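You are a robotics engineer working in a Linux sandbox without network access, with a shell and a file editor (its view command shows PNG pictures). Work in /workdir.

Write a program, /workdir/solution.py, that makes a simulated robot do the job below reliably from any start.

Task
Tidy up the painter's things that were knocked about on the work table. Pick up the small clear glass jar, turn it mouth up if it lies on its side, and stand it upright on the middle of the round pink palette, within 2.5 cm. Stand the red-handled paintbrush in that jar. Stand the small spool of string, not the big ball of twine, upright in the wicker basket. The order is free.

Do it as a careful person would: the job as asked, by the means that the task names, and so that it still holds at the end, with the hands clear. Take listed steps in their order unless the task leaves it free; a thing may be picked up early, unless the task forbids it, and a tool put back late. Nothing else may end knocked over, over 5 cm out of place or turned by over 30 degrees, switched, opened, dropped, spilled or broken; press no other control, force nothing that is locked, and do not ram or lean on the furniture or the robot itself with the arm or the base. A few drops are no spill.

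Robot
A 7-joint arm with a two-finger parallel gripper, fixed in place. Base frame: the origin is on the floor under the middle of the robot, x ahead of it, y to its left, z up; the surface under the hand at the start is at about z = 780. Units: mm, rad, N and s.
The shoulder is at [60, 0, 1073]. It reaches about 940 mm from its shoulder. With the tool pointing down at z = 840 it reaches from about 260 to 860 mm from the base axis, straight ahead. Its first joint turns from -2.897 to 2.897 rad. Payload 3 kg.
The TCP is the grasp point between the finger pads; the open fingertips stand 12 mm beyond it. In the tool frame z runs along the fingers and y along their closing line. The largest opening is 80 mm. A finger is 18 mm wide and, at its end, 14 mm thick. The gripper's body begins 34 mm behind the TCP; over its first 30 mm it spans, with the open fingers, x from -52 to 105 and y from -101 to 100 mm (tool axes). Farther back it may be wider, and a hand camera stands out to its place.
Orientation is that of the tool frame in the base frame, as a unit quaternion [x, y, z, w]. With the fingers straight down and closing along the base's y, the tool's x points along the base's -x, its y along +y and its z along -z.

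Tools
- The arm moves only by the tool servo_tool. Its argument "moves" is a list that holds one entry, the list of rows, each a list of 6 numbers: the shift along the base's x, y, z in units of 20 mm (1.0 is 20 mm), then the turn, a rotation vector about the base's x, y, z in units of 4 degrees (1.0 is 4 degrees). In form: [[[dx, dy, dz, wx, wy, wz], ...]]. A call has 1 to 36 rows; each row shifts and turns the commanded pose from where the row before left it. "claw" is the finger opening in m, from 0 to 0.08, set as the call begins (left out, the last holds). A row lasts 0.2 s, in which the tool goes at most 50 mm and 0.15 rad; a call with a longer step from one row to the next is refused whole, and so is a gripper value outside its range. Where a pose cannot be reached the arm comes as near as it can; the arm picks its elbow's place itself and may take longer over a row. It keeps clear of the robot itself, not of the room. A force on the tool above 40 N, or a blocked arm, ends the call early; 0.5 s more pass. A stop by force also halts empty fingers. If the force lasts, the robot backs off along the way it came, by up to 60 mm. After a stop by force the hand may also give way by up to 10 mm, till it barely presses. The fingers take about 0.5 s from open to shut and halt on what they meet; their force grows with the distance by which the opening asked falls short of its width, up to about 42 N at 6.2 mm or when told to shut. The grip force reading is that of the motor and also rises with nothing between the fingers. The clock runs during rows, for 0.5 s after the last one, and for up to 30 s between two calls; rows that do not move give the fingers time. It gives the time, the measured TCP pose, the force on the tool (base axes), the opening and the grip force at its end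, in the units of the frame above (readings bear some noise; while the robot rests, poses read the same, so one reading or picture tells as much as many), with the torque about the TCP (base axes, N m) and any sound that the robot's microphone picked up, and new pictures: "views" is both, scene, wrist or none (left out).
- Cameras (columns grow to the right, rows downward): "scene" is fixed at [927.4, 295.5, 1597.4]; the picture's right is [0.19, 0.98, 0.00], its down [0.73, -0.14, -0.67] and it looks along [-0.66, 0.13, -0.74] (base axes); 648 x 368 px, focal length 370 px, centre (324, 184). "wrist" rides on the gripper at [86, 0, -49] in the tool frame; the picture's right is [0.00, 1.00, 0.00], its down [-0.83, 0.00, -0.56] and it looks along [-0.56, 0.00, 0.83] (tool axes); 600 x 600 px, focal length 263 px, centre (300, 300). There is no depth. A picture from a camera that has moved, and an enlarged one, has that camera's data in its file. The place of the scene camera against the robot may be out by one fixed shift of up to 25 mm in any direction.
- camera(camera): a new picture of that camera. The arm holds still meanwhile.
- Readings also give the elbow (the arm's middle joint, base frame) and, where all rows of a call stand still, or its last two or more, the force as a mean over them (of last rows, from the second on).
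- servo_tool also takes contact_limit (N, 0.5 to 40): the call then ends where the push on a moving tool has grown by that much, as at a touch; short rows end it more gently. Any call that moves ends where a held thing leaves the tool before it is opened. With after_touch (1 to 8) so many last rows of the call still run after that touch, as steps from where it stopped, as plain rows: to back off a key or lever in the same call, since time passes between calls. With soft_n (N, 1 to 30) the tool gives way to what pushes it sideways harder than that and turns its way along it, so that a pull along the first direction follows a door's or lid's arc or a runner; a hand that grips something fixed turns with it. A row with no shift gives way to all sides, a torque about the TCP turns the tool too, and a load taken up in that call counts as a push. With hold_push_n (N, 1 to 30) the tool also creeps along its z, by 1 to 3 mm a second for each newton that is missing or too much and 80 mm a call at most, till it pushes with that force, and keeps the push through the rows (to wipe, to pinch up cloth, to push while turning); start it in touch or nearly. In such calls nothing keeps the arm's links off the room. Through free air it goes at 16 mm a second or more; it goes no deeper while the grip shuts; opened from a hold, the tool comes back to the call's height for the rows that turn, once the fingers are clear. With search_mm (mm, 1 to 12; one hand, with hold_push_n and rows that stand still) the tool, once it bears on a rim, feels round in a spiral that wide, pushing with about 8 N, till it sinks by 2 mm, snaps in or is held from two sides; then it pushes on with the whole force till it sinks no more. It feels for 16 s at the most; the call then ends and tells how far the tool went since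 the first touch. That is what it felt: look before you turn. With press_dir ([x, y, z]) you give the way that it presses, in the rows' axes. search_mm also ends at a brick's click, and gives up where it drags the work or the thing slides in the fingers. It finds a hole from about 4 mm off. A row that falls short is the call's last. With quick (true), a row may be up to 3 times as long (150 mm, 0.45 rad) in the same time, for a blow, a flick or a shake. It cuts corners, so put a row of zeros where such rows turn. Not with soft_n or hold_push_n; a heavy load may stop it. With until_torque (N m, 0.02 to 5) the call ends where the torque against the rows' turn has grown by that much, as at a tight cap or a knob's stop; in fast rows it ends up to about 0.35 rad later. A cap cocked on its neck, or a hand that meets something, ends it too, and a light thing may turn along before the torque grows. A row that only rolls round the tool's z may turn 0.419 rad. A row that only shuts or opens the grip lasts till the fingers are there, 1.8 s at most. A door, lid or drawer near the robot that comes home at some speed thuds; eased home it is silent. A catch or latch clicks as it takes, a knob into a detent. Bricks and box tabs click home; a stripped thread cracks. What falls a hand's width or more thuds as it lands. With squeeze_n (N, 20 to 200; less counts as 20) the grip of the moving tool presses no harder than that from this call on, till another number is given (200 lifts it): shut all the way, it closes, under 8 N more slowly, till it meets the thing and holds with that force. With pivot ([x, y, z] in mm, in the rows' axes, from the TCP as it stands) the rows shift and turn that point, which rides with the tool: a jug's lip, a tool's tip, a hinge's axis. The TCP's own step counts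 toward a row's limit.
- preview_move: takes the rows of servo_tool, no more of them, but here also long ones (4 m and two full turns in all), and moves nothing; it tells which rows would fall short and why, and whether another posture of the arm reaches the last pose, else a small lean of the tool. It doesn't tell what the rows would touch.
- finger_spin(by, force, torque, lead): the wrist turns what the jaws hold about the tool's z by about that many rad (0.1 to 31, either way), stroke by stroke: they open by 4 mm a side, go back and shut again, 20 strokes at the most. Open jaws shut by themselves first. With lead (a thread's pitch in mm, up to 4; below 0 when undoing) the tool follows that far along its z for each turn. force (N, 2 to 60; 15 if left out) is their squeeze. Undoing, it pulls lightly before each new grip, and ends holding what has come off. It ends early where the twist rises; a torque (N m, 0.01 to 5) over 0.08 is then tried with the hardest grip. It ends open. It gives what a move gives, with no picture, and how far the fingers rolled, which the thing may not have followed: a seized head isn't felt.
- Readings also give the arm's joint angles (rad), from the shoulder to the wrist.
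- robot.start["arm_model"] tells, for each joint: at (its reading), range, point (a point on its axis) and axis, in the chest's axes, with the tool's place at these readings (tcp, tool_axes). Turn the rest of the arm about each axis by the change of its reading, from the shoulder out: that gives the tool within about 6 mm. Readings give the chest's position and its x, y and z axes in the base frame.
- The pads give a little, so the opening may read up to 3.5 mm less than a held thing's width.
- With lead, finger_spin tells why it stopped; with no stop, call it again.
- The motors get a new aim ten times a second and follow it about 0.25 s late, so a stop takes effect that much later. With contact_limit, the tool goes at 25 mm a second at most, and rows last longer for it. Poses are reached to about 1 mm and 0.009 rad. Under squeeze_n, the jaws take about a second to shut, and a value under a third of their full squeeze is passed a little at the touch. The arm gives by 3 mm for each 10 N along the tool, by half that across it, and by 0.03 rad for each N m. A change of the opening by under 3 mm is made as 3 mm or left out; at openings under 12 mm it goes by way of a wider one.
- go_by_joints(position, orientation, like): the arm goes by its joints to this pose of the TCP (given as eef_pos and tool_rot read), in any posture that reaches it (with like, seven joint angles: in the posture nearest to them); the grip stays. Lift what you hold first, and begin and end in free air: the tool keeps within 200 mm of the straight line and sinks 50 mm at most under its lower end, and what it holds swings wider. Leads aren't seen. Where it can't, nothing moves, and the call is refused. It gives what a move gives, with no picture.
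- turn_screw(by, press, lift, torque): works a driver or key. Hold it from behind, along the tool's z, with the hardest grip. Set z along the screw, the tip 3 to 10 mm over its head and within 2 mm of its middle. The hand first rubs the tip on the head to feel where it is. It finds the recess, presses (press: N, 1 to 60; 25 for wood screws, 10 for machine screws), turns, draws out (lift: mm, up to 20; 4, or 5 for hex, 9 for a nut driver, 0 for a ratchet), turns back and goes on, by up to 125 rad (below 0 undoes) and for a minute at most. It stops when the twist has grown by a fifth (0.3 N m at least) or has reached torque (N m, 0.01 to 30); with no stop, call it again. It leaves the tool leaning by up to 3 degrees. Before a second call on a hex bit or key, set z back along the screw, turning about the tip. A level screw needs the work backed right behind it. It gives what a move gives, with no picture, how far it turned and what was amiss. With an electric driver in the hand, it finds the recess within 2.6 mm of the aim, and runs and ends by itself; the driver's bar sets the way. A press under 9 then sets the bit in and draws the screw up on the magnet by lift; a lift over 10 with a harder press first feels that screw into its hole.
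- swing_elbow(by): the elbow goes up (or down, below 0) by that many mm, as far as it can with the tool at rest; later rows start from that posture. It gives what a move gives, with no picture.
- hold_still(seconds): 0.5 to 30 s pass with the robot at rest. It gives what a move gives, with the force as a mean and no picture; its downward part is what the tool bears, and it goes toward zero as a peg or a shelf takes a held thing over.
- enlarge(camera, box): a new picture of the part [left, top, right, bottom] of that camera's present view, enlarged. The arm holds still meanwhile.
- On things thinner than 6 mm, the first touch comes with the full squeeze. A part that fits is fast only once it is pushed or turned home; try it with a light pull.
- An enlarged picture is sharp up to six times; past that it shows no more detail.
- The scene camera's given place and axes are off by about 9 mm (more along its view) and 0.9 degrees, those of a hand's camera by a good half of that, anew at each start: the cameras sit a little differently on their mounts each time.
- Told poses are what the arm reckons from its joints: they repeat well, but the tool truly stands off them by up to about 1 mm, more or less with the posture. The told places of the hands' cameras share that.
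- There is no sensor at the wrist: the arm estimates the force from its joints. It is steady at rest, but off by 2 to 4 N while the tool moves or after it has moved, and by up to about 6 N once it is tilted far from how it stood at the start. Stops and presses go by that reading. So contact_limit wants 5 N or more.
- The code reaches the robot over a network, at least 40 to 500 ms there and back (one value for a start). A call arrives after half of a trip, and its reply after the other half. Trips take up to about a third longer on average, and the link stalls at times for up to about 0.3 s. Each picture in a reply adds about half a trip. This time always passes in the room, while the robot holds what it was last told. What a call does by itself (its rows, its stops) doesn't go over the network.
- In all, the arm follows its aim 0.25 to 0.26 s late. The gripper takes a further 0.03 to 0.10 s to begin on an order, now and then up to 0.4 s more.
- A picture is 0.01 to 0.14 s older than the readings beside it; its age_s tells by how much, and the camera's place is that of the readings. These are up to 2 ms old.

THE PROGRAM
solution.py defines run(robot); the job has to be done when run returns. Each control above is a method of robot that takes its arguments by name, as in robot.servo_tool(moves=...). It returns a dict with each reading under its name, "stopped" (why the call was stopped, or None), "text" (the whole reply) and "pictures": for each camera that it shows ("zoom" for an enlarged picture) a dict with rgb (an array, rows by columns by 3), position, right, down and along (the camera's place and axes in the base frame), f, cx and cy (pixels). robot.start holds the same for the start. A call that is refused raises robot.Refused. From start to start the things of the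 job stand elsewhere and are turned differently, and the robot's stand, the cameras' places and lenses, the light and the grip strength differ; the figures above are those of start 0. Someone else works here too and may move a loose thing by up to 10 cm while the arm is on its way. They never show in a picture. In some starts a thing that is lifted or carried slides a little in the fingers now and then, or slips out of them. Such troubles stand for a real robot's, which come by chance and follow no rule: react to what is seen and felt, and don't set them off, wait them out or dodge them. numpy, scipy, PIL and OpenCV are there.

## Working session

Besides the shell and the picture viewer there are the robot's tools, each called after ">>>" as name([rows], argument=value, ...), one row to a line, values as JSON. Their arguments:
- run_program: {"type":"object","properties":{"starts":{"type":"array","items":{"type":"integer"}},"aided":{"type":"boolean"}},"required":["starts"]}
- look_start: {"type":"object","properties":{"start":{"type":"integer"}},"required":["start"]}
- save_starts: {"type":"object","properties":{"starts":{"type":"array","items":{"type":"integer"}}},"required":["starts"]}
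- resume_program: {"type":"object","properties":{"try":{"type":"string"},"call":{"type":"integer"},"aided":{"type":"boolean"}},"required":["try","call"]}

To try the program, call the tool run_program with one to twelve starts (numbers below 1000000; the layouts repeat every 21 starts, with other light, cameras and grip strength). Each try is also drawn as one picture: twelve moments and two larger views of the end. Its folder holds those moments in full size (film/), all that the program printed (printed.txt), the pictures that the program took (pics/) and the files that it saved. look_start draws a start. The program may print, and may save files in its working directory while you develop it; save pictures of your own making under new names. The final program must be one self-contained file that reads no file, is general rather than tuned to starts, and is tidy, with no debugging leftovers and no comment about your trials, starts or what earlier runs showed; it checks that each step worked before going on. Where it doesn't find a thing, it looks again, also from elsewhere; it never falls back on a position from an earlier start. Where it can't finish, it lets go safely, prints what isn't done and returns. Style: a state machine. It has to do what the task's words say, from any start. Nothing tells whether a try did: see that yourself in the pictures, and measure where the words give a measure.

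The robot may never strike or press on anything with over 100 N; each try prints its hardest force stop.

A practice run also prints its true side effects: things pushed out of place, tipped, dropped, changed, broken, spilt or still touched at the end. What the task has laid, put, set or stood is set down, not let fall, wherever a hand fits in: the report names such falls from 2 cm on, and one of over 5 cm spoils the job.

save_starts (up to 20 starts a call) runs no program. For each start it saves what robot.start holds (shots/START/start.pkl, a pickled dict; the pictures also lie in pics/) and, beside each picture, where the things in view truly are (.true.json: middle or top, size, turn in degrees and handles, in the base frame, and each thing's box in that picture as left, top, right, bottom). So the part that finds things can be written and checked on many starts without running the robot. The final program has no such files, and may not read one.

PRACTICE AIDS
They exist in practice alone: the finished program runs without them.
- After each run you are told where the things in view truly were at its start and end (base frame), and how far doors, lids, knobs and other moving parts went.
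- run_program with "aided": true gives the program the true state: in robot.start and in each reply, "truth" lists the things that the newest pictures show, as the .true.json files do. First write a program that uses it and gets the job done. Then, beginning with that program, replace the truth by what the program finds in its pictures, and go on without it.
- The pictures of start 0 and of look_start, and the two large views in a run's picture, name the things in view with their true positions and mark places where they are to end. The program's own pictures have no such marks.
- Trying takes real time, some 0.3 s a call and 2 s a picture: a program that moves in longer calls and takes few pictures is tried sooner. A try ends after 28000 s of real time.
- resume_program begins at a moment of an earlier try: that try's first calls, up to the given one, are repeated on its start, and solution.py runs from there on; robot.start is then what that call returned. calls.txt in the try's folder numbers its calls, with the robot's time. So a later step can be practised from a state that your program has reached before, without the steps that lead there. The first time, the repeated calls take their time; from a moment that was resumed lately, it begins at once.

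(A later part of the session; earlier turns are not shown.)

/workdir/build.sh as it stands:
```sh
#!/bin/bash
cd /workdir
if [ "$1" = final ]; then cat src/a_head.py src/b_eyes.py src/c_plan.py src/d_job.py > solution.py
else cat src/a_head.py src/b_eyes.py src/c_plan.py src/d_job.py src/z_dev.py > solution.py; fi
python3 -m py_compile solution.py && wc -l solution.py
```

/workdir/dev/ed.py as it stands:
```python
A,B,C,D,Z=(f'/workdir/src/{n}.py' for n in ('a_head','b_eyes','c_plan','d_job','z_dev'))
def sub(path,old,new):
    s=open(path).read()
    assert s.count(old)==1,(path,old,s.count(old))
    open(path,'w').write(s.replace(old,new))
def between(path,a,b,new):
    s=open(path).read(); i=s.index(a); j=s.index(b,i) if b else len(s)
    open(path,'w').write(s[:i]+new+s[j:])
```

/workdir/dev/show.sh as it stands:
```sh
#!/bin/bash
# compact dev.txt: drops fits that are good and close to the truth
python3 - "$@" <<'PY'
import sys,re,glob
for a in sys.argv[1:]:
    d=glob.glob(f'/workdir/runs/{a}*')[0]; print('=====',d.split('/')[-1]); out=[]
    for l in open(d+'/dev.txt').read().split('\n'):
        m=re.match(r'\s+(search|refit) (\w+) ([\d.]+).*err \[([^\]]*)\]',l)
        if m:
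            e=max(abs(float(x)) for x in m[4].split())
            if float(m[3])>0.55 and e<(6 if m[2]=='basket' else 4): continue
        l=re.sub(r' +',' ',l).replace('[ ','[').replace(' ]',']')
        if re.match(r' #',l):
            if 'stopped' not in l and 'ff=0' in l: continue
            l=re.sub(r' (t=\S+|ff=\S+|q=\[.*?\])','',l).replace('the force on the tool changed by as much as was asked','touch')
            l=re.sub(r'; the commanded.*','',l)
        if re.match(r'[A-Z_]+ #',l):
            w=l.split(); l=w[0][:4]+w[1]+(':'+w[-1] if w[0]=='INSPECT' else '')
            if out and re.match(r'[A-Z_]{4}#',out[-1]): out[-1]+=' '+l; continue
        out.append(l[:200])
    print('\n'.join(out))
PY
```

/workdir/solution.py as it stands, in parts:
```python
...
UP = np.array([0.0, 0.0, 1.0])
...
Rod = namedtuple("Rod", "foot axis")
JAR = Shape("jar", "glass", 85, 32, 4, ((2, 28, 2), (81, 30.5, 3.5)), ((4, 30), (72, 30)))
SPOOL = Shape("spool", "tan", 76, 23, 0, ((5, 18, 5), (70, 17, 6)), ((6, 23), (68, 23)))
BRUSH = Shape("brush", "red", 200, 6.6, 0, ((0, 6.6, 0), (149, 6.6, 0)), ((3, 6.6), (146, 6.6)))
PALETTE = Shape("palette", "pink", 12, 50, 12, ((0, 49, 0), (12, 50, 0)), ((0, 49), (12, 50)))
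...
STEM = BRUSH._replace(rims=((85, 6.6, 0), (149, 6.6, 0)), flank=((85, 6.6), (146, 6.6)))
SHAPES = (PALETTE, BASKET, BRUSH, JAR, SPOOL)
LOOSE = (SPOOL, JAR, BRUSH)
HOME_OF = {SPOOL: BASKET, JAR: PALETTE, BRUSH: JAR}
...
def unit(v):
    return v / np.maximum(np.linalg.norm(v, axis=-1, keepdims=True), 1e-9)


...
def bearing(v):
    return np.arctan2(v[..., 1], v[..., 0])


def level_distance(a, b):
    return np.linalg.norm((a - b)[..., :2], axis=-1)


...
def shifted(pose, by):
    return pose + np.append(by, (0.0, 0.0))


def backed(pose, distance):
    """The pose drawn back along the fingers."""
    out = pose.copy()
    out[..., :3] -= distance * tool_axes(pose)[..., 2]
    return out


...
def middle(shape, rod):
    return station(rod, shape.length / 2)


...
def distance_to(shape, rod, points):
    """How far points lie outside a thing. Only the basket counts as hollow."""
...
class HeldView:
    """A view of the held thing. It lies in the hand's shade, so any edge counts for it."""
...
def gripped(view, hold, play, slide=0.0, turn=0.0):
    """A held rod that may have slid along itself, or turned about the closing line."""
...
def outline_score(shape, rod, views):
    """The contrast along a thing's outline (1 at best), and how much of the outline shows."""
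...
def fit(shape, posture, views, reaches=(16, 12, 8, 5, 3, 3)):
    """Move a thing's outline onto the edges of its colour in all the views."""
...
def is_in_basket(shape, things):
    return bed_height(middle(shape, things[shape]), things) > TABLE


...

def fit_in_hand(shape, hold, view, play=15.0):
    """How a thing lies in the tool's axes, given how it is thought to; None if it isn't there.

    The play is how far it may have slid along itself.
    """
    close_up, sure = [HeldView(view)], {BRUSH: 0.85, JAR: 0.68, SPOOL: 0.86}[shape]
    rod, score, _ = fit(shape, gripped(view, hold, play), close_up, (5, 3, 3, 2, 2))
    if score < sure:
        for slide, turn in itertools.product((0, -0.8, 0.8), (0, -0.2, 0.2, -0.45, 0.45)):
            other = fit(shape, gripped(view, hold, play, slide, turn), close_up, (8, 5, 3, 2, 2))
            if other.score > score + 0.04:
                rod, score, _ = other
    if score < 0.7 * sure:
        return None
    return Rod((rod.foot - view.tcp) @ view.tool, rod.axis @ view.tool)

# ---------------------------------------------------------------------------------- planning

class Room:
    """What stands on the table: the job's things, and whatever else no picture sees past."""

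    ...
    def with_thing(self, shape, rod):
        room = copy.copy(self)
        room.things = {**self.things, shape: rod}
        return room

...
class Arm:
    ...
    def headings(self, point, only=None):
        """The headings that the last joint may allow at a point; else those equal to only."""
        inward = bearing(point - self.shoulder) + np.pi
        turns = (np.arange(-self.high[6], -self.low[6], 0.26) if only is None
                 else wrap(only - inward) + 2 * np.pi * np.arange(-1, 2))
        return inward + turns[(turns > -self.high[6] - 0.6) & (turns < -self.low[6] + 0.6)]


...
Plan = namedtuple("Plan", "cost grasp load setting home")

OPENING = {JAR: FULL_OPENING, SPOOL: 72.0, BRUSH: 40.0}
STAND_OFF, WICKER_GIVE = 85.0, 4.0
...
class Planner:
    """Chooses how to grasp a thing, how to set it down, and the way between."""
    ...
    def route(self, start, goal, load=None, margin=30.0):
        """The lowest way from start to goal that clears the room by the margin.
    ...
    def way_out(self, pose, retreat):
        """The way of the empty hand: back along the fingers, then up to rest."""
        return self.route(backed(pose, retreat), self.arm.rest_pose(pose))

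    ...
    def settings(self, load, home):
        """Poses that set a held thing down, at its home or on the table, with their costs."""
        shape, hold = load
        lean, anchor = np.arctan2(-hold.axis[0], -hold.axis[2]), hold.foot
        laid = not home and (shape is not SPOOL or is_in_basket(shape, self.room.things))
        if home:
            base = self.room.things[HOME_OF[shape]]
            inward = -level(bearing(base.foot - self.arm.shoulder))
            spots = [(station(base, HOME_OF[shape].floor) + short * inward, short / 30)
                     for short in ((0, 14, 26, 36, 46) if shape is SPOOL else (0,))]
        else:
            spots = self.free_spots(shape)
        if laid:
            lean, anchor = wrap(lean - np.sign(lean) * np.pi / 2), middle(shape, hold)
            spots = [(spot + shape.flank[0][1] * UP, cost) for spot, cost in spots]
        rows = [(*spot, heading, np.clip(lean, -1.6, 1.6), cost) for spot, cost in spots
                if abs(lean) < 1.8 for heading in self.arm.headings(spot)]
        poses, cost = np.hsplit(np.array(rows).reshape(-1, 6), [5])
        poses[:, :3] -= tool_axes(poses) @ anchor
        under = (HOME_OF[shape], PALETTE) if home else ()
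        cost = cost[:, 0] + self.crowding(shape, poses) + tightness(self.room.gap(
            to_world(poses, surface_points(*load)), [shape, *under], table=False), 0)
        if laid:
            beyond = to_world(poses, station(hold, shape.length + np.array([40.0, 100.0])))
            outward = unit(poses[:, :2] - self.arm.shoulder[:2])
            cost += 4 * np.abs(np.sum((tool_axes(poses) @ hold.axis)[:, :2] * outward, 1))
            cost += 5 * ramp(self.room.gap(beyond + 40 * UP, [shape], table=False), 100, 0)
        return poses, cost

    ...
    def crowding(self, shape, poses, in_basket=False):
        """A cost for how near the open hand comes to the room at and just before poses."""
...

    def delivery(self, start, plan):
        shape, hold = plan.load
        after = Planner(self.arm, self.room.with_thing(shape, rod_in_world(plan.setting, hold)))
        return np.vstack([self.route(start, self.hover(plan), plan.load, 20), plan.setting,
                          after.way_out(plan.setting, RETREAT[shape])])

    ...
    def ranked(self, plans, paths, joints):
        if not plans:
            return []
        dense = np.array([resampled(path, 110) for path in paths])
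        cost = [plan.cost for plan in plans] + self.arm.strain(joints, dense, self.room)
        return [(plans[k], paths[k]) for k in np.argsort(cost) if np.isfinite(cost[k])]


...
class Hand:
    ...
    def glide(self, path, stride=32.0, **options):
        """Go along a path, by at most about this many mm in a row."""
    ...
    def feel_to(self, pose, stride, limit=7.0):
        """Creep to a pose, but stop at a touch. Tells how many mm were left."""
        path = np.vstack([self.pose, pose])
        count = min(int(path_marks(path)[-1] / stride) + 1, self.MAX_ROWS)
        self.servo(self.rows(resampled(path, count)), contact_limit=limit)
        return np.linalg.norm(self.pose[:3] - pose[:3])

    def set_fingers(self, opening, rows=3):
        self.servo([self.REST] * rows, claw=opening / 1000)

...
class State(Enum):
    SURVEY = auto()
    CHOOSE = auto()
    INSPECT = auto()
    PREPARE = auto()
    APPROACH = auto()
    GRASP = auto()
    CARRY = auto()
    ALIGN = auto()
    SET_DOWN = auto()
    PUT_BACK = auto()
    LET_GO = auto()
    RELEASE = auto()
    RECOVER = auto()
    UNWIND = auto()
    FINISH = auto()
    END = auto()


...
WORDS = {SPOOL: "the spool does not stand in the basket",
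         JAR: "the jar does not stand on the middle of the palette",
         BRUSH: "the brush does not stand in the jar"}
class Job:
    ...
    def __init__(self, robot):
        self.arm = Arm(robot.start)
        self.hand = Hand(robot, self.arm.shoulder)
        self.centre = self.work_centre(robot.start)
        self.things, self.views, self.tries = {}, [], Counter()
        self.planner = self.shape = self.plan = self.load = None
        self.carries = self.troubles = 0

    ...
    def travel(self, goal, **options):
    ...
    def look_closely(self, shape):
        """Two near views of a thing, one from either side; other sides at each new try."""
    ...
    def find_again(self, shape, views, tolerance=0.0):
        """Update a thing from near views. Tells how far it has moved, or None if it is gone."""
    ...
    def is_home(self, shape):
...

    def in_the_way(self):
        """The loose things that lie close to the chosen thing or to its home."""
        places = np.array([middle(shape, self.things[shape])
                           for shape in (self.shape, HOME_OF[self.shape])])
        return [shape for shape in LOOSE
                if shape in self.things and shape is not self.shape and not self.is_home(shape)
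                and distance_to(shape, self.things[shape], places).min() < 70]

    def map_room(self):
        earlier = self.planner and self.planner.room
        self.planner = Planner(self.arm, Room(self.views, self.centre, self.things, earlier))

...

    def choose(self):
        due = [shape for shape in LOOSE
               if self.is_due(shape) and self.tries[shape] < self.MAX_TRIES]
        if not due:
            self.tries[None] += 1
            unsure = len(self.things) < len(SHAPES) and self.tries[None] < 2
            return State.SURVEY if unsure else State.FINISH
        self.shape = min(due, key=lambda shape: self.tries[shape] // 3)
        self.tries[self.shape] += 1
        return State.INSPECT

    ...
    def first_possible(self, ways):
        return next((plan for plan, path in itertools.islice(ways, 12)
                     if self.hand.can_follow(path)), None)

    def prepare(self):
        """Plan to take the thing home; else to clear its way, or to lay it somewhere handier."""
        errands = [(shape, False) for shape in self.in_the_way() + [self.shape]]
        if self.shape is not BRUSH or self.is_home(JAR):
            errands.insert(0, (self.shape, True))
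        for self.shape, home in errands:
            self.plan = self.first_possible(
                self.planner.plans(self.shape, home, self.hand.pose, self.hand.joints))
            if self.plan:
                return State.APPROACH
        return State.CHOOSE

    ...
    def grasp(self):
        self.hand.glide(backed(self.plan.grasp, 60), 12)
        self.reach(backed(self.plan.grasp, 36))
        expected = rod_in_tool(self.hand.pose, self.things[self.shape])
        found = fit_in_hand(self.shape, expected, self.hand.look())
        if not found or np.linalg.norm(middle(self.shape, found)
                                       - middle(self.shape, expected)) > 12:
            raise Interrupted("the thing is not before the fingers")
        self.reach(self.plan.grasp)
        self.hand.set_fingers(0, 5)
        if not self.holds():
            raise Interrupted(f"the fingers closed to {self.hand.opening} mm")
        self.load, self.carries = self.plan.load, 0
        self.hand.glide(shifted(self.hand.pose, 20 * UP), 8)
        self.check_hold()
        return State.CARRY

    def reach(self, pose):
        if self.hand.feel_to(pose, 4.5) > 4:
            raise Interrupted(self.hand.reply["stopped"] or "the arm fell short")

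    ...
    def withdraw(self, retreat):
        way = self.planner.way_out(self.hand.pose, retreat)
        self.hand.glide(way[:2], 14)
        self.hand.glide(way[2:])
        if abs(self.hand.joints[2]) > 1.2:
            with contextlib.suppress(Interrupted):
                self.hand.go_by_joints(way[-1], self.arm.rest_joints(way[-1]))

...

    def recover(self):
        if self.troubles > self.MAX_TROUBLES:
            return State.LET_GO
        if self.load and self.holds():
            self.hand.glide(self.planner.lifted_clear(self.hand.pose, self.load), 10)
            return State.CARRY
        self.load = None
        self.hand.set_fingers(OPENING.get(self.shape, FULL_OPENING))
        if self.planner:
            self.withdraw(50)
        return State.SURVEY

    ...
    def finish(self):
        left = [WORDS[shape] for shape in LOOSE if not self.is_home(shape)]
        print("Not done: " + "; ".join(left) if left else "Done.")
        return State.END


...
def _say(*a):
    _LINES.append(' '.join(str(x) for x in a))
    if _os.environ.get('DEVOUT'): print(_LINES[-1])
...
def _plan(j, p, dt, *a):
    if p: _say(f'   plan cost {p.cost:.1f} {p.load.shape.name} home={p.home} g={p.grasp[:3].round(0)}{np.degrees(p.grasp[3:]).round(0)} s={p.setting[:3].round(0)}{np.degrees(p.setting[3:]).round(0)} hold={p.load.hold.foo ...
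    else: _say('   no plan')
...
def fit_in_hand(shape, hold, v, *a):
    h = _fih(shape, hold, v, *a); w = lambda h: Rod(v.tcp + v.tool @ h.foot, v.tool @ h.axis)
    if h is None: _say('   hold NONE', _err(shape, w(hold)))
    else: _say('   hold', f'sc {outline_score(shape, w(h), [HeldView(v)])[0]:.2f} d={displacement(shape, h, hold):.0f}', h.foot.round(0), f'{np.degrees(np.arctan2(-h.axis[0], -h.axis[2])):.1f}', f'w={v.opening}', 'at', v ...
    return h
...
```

View /tmp/a.png

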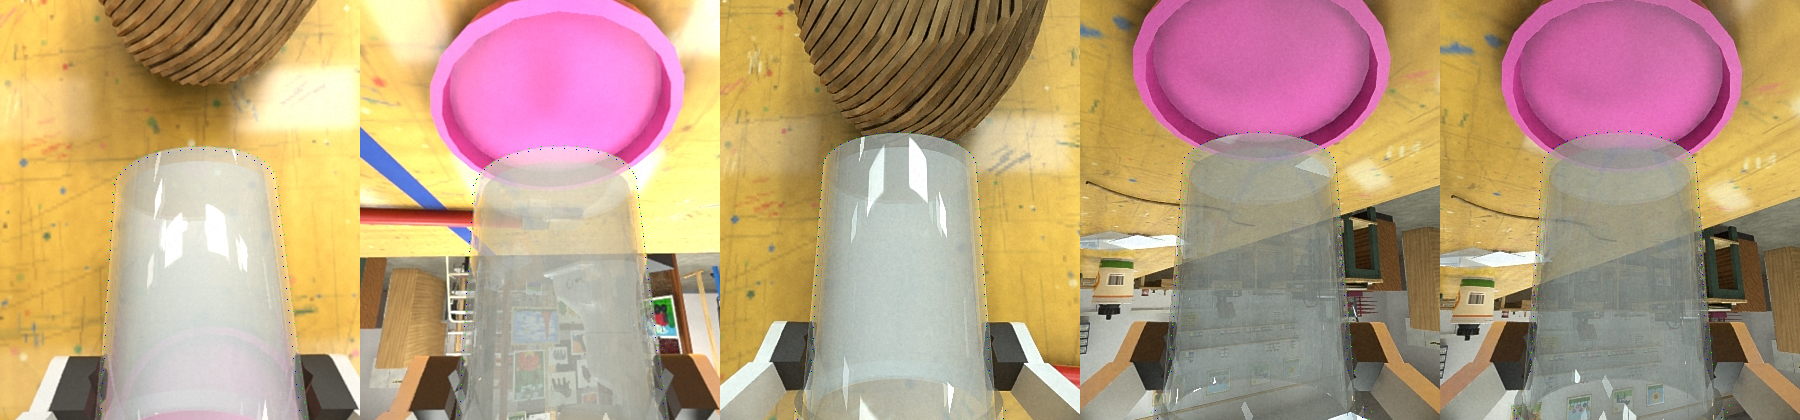

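```bash
cd /workdir; python3 - <<'E'
exec(open('dev/ed.py').read())
between(B,'def fit_in_hand',None,'''def fit_in_hand(shape, hold, view, play=15.0):
    """How a thing lies in the tool's axes, given how it is thought to; None if it isn't there.

    The play is how far it may have slid along itself. Faint glass has to fit clearly better
    somewhere else before it counts as moved.
    """
    close_up, sure = [HeldView(view)], {BRUSH: 0.85, JAR: 0.68, SPOOL: 0.86}[shape]
    rod, score, _ = fit(shape, gripped(view, hold, play), close_up, (5, 3, 3, 2, 2))
    if score < sure:
        for slide, turn in itertools.product((0, -0.8, 0.8), (0, -0.2, 0.2, -0.45, 0.45)):
            other = fit(shape, gripped(view, hold, play, slide, turn), close_up, (8, 5, 3, 2, 2))
            if other.score > score + 0.04:
                rod, score, _ = other
    if score < 0.7 * sure:
        return None
    unmoved = Rod(view.tcp + view.tool @ hold.foot, view.tool @ hold.axis)
    if shape is JAR and score < outline_score(shape, unmoved, close_up)[0] + 0.09:
        return hold
    return Rod((rod.foot - view.tcp) @ view.tool, rod.axis @ view.tool)
''')
sub(A,'''SHAPES = (PALETTE,''','''PALETTE_PLACE = PALETTE._replace(name="the palette's place")
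SHAPES = (PALETTE,''')
sub(C,'SPOOL: 72.0, BRUSH: 40.0}','SPOOL: 72.0, BRUSH: 40.0, PALETTE: 50.0}')
sub(C,'''        laid = not home and (shape is not SPOOL or is_in_basket(shape, self.room.things))
''','''        laid = not home and (shape is BRUSH or abs(lean) > 1.8
                             or is_in_basket(shape, self.room.things))
''')
sub(C,'''    def delivery(self, start, plan):''','''    def pushes(self, goal, pose, joints):
        """Ways to slide the palette to a goal between the open fingertips, best first."""
        now = self.room.things[PALETTE].foot
        way = unit(goal - now)
        behind = 9 + np.sqrt(PALETTE.radius ** 2 - (OPENING[PALETTE] / 2) ** 2)
        plans, paths = [], []
        for heading in np.concatenate([self.arm.headings(now, bearing(s * way)) for s in (1, -1)]):
            stroke = np.array([(*(point - behind * way + 14.5 * UP), heading, 0)
                               for point in (now - 14 * way, now, (now + goal) / 2, goal)])
            cost = self.crowding(PALETTE, stroke).max()
            plans.append(Plan(cost, stroke[0], None, stroke[-1], True))
            paths.append(np.vstack([self.route(pose, backed(stroke[0], STAND_OFF)), stroke,
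                                    self.way_out(stroke[-1], STAND_OFF)]))
        return self.ranked(plans, paths, joints)

    def delivery(self, start, plan):''')
sub(D,'''    RELEASE = auto()
''','''    RELEASE = auto()
    CLEAR_WAY = auto()
    PUSH_BACK = auto()
''')
sub(D,'''        self.planner = self.shape = self.plan = self.load = None
''','''        self.planner = self.shape = self.plan = self.load = self.before_fall = None
''')
between(D,'    def in_the_way(self):','    def map_room','''    def is_knocked_away(self):
        """Whether the palette has left its place since a thing fell."""
        return (self.before_fall is not None and PALETTE in self.things
                and level_distance(self.things[PALETTE].foot, self.before_fall.foot) > 30)

    def in_the_way(self, *places):
        """The other loose things that lie close to any of these places."""
        return [shape for shape in LOOSE if shape in self.things and shape is not self.shape
                and distance_to(shape, self.things[shape], np.array(places)).min() < 70]

''')
sub(D,'''    def choose(self):
''','''    def choose(self):
        if self.is_knocked_away() and self.tries[PALETTE] < self.MAX_TRIES:
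            return State.CLEAR_WAY
        if not self.is_knocked_away():
            self.before_fall = None
''')
sub(D,'''        errands = [(shape, False) for shape in self.in_the_way() + [self.shape]]
''','''        near = self.in_the_way(*(middle(shape, self.things[shape])
                                 for shape in (self.shape, HOME_OF[self.shape])))
        errands = [(shape, False) for shape in near if not self.is_home(shape)]
        errands.append((self.shape, False))
''')
sub(D,'''    def recover(self):
''','''    def clear_way(self):
        """Plan to slide the palette back, or first to move what lies in its way."""
        self.shape = PALETTE
        self.tries[PALETTE] += 1
        if self.find_again(PALETTE, self.look_closely(PALETTE)) is None:
            return State.SURVEY
        self.map_room()
        now, goal = self.things[PALETTE].foot, self.before_fall.foot
        pose, joints = self.hand.pose, self.hand.joints
        blockers = self.in_the_way(now, (now + goal) / 2, goal)
        self.plan = not blockers and self.first_possible(self.planner.pushes(goal, pose, joints))
        if self.plan:
            return State.PUSH_BACK
        planner = Planner(self.arm, self.planner.room.with_thing(PALETTE_PLACE, self.before_fall))
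        for self.shape in reversed(blockers or self.in_the_way(now + 80 * unit(now - goal))):
            self.plan = self.first_possible(planner.plans(self.shape, False, pose, joints))
            if self.plan:
                return State.APPROACH
        self.tries[PALETTE] += 2
        return State.CHOOSE

    def push_back(self):
        self.travel(backed(self.plan.grasp, 40), claw=OPENING[PALETTE] / 1000)
        self.reach(self.plan.grasp)
        self.hand.feel_to(self.plan.setting, 4.5, 12)
        away = unit(self.plan.grasp[:3] - self.plan.setting[:3])
        self.hand.glide(shifted(self.hand.pose, 8 * away), 4)
        self.withdraw(STAND_OFF)
        return State.SURVEY

    def recover(self):
''')
sub(D,'''            return State.CARRY
        self.load = None
        self.hand.set_fingers(OPENING.get''','''            return State.CARRY
        if self.load and self.before_fall is None:
            self.before_fall = self.things.get(PALETTE)
        self.load = None
        self.hand.set_fingers(OPENING.get''')
sub(D,'''        left = [WORDS[shape] for shape in LOOSE if not self.is_home(shape)]
''','''        left = [WORDS[shape] for shape in LOOSE if not self.is_home(shape)]
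        if self.is_knocked_away():
            left.append("the palette is not back in its place")
''')
sub(Z,'''    if p: _say(''','''    if p and p.load is None: _say(f'   push cost {p.cost:.1f}', p.grasp, p.setting)
    elif p: _say(''')
E
./build.sh; cat > dev/exp2.py <<'E'

_init = Job.__init__
def _i(self, robot):
    _init(self, robot); self.before_fall = Rod(np.array([318., 449, 780]), UP)
Job.__init__ = _i
E
cat dev/exp2.py >> solution.py; sed -n 68,75p runs/015_start40/calls.txt | cut -c1-100
```

```text
1761 solution.py
68 153.0 s camera
69 156.3 s servo_tool
70 158.1 s servo_tool
71 159.8 s servo_tool
72 164.4 s servo_tool
73 167.0 s servo_tool
74 167.3 s camera
75 170.5 s servo_tool
```

>>> resume_program(try="runs/015_start40", call=72, aided=true)

```text
start 40: the program ran to its end; ended at 523 s after 168 calls; force stops 0; side effects: none; picture: runs/016_start40/film.png
truly, at the start (base frame, mm): brush jar middle [374.0, 405.0, 818.0], turned -169.0 degrees; round palette middle [319.0, 448.0, 786.0], turned -75.0 degrees; string spool middle [235.0, 626.0, 818.0], turned 35.0 degrees; wicker basket top [587.0, 675.0, 786.0], turned 56.0 degrees; wash brush middle [193.0, 426.0, 786.0], turned -51.0 degrees; wash brush jar top [400.0, 377.0, 810.0], turned -169.0 degrees; twine ball middle [475.0, 288.0, 829.0], turned 136.0 degrees
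truly, at the end (base frame, mm): brush jar middle [313.0, 449.0, 834.0], turned -104.0 degrees; round palette middle [317.0, 451.0, 786.0], turned -70.0 degrees; string spool middle [588.0, 676.0, 824.0], turned 27.0 degrees; wash brush middle [313.0, 451.0, 896.0], turned -62.0 degrees; wash brush jar top [313.0, 449.0, 796.0], turned -104.0 degrees
truly, parts that move: stickered laptop lid turns from 0 (shut) to 135 (open) degrees: 107 at the start, 107 to 107 on the way, 107 at the end
Done.
```

```bash
cd /workdir; dev/show.sh 016_start40 | cut -c1-190 | grep -v "carry top"; sed -n '/^SURVEY #0/,/^CHOOSE/p' runs/016_start40/dev.txt | head -20 | cut -c1-150
```

```text
===== 016_start40
SURV#0 CHOO#16 CLEA#16
 plan cost 9.4 brush home=False g=[211. 404. 796.][129. -22.] s=[544. 79. 796.][73. -22.] hold=[116.8 0. 57.]
APPR#21 GRAS#23
 hold sc 0.97 d=2 [118. 1. 95.] 67.4 w=39.9 at [220. 391. 829.] err [0.26 0.39 -0.04] tilt0 mine89
 #28 z=796.3 w=12.6 F=[0.8, -0.3, -0.7] 
 hold sc 0.97 d=2 [118. 1. 55.] 69.1 w=12.6 at [213. 403. 816.] err [0.59 -0.01 0.24] tilt1 mine91
CARR#30
 hold sc 0.98 d=31 [103. -1. 83.] 57.5 w=12.2 at [544. 79. 825.] err [-1.28 -1.04 -0.48] tilt12 mine79
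 plan cost 5.5 brush home=False g=[213. 403. 796.][129. -22.] s=[506. 75. 801.][74. -33.] hold=[103.2 -0.5 82.7]
ALIG#33
 hold sc 0.99 d=0 [103. -0. 83.] 57.6 w=12.2 at [506. 76. 831.] err [-0.92 -0.87 -0.25] tilt2 mine90
SET_#35
 #36 z=815.4 w=12.2 F=[0.3, 0.6, 0.1] 
 #37 z=799.9 w=12.2 F=[-0.9, 1.4, 1.2] stopped in row 12: touch
RELE#37 SURV#40 CHOO#48 CLEA#48
 plan cost 8.8 jar home=False g=[299. 493. 814.][333. -44.] s=[47. 559. 850.][346. 45.] hold=[47.7 -0. 51.7]
APPR#53 GRAS#55
 hold sc 0.91 d=0 [47. -0. 88.] 44.6 w=80.0 at [277. 502. 840.] err [-2.98 -0.05 -0.15] tilt89 mine89
 #60 z=814.8 w=63.2 F=[-2.2, 0.7, 2.7] 
 hold sc 0.83 d=0 [48. -0. 52.] 45.0 w=63.2 at [299. 490. 834.] err [-3.88 1.4 0.55] tilt89 mine89
CARR#62
 hold sc 0.62 d=0 [48. -0. 52.] 45.0 w=63.2 at [46. 560. 870.] err [-0.83 -0.34 3.66] tilt1 mine0
SET_#64
 #65 z=865.0 w=63.2 F=[0.8, -0.1, -2.0] 
 #66 z=854.8 w=63.2 F=[1.0, 0.3, -0.2] stopped in row 9: touch
RELE#66
 JOINTS go_by_joints [1.53 -0.28 0.06 2.17 0.02 1.35 -0.02] [50.0, 449.8, 1140.2] None
SURV#70
 search jar 0.55 seen 3.0 [43. 563. 822.] [0. 0. 1.] err [-2.91 2.27 -0.5] tilt0
 refit jar 0.55 seen 3.0 [43. 563. 822.] [0. 0. 1.] err [-2.92 2.31 -0.5] tilt0
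CHOO#78 CLEA#78
 push cost 0.0 [158.92 516.9 794.5 5.88 0.] [269.9 469.53 794.5 5.88 0.]
PUSH#83 SURV#89
 refit palette -0.06 seen 4.0 [220. 491. 786.] [0. 0. 1.] err [-97.1 40.88 0.] tilt0
 search jar 0.54 seen 3.0 [43. 563. 822.] [0. 0. 1.] err [-3.04 2.04 -0.5] tilt0
 refit jar 0.54 seen 3.0 [43. 563. 822.] [0. 0. 1.] err [-3.06 2.08 -0.5] tilt0
CHOO#97 INSP#97:jar PREP#105
 plan cost 2.0 jar home=True g=[46. 562. 841.][227. 0.] s=[316. 452. 853.][226. -0.] hold=[0. 0. 61.]
APPR#106
 refit jar 0.49 seen 1.0 [49. 563. 822.] [0. 0. 1.] err [2.87 2.47 -0.5] tilt0
 search jar 0.49 seen 1.0 [49. 563. 822.] [0. 0. 1.] err [2.85 2.44 -0.5] tilt0
GRAS#108
 hold sc 0.63 d=0 [-0. 1. 97.] 0.1 w=80.0 at [49. 563. 877.] err [2.9 2.44 -0.5] tilt0 mine0
 #113 z=841.0 w=62.8 F=[-0.3, 0.5, 1.1] 
 hold sc 0.69 d=0 [0. 0. 61.] -0.0 w=62.8 at [49. 563. 861.] err [2.9 3.4 -0.5] tilt0 mine0
CARR#115
 hold sc 0.71 d=0 [0. 0. 61.] -0.0 w=62.8 at [315. 452. 886.] err [2.44 3. 0.2] tilt0 mine0
SET_#117
 #118 z=867.6 w=62.8 F=[-1.8, 0.9, -0.3] 
 #119 z=853.2 w=62.8 F=[-0.6, -0.4, 1.6] stopped in row 13: touch
RELE#119 SURV#122 CHOO#130 INSP#130:brush PREP#138
 plan cost 3.5 brush home=True g=[506. 77. 796.][74. -30.] s=[320. 446. 928.][330. 60.] hold=[109.1 -0. 74.1]
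APPR#139 GRAS#141
 hold sc 0.99 d=2 [110. -1. 112.] 59.5 w=39.7 at [501. 58. 827.] err [-1. 0.56 0.35] tilt0 mine89
 #146 z=796.1 w=12.6 F=[0.6, 1.5, 0.6] 
 hold sc 0.99 d=2 [109. -0. 73.] 60.9 w=12.6 at [506. 75. 817.] err [-0.96 -0.63 -0.86] tilt3 mine91
CARR#148
 hold sc 0.99 d=3 [108. 0. 76.] 59.7 w=12.4 at [311. 531. 1044.] err [-1.82 0.6 0.17] tilt23 mine67
ALIG#151
 hold sc 0.97 d=1 [108. 0. 75.] 60.2 w=12.4 at [320. 446. 1043.] err [-2.08 0.55 1.21] tilt90 mine0
SET_#153
 #154 z=971.5 w=12.4 F=[0.9, -0.6, -0.6] 
 #155 z=929.0 w=12.4 F=[1.0, 0.4, 1.3] stopped in row 28: touch
RELE#155 SURV#158 CHOO#166 FINI#166

SURVEY #0 t=164.4 
   search palette 0.92 seen 5.1 [220. 490. 786.] [0. 0. 1.] err [-0.68 1.43 0. ] tilt0
   search basket 0.97 seen 3.8 [585. 676. 830.] [0. 0. 1.] err [-2.42 0.64] tiltNone
   search spool 0.93 seen 3.7 [588. 679. 824.] [0. 0. 1.] err [-0.12 2.98 0. ] tilt0
   search jar 0.88 seen 5.2 [325. 480. 811.] [-0.88  0.48  0.02] err [-2.41 2.48 -0.16] tilt89
   search brush 0.89 seen 4.1 [193. 427. 787.] [ 0.63 -0.78  0.  ] err [-0.37 1.31 0.83] tilt0
CHOOSE #16 t=190.9 
```

View /workdir/runs/016_start40/film.png

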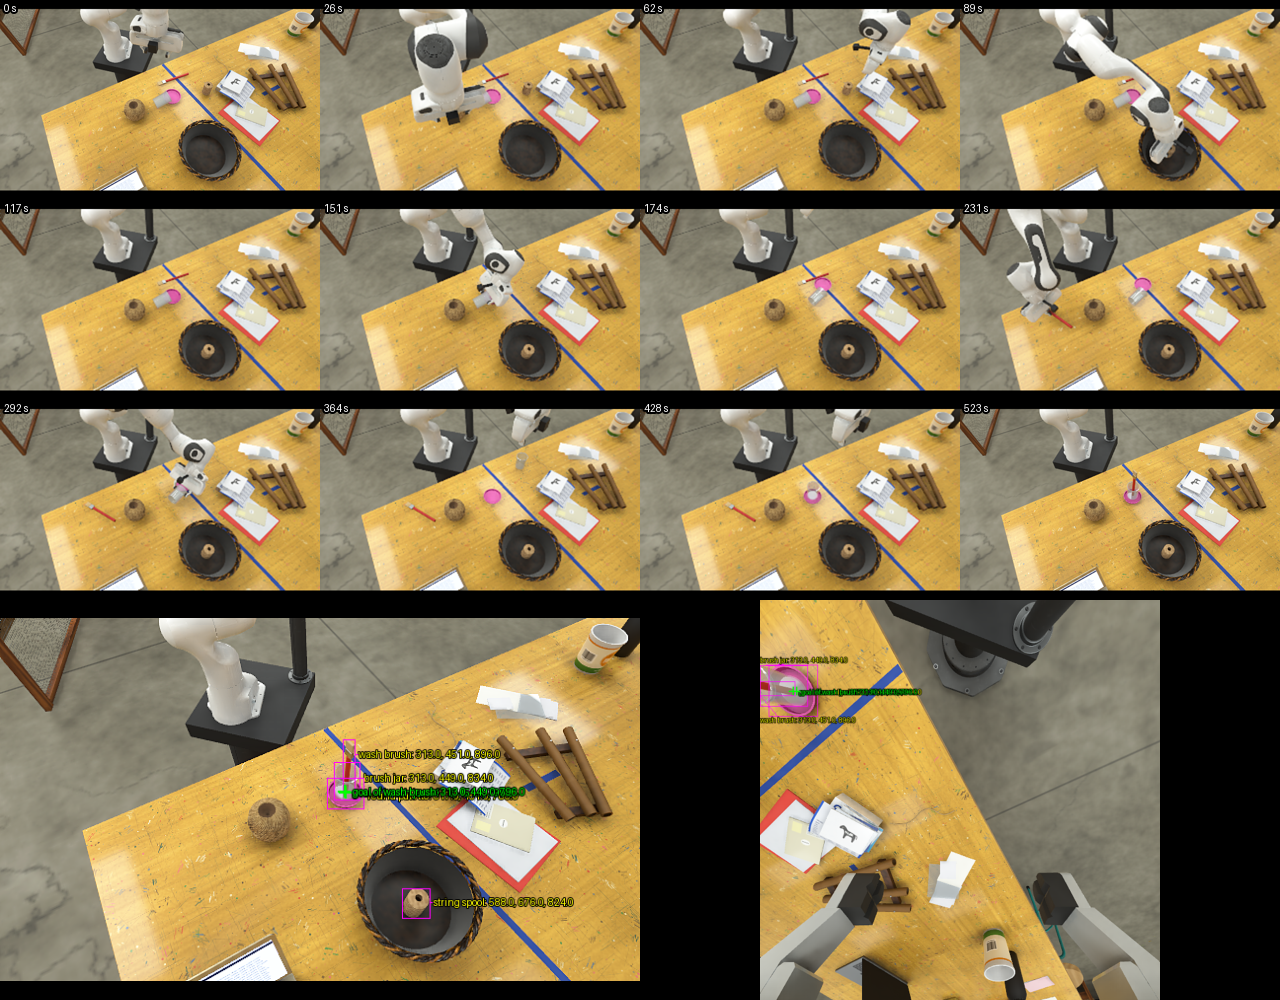

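```bash
cd /workdir; ./build.sh
```

```text
1761 solution.py
```

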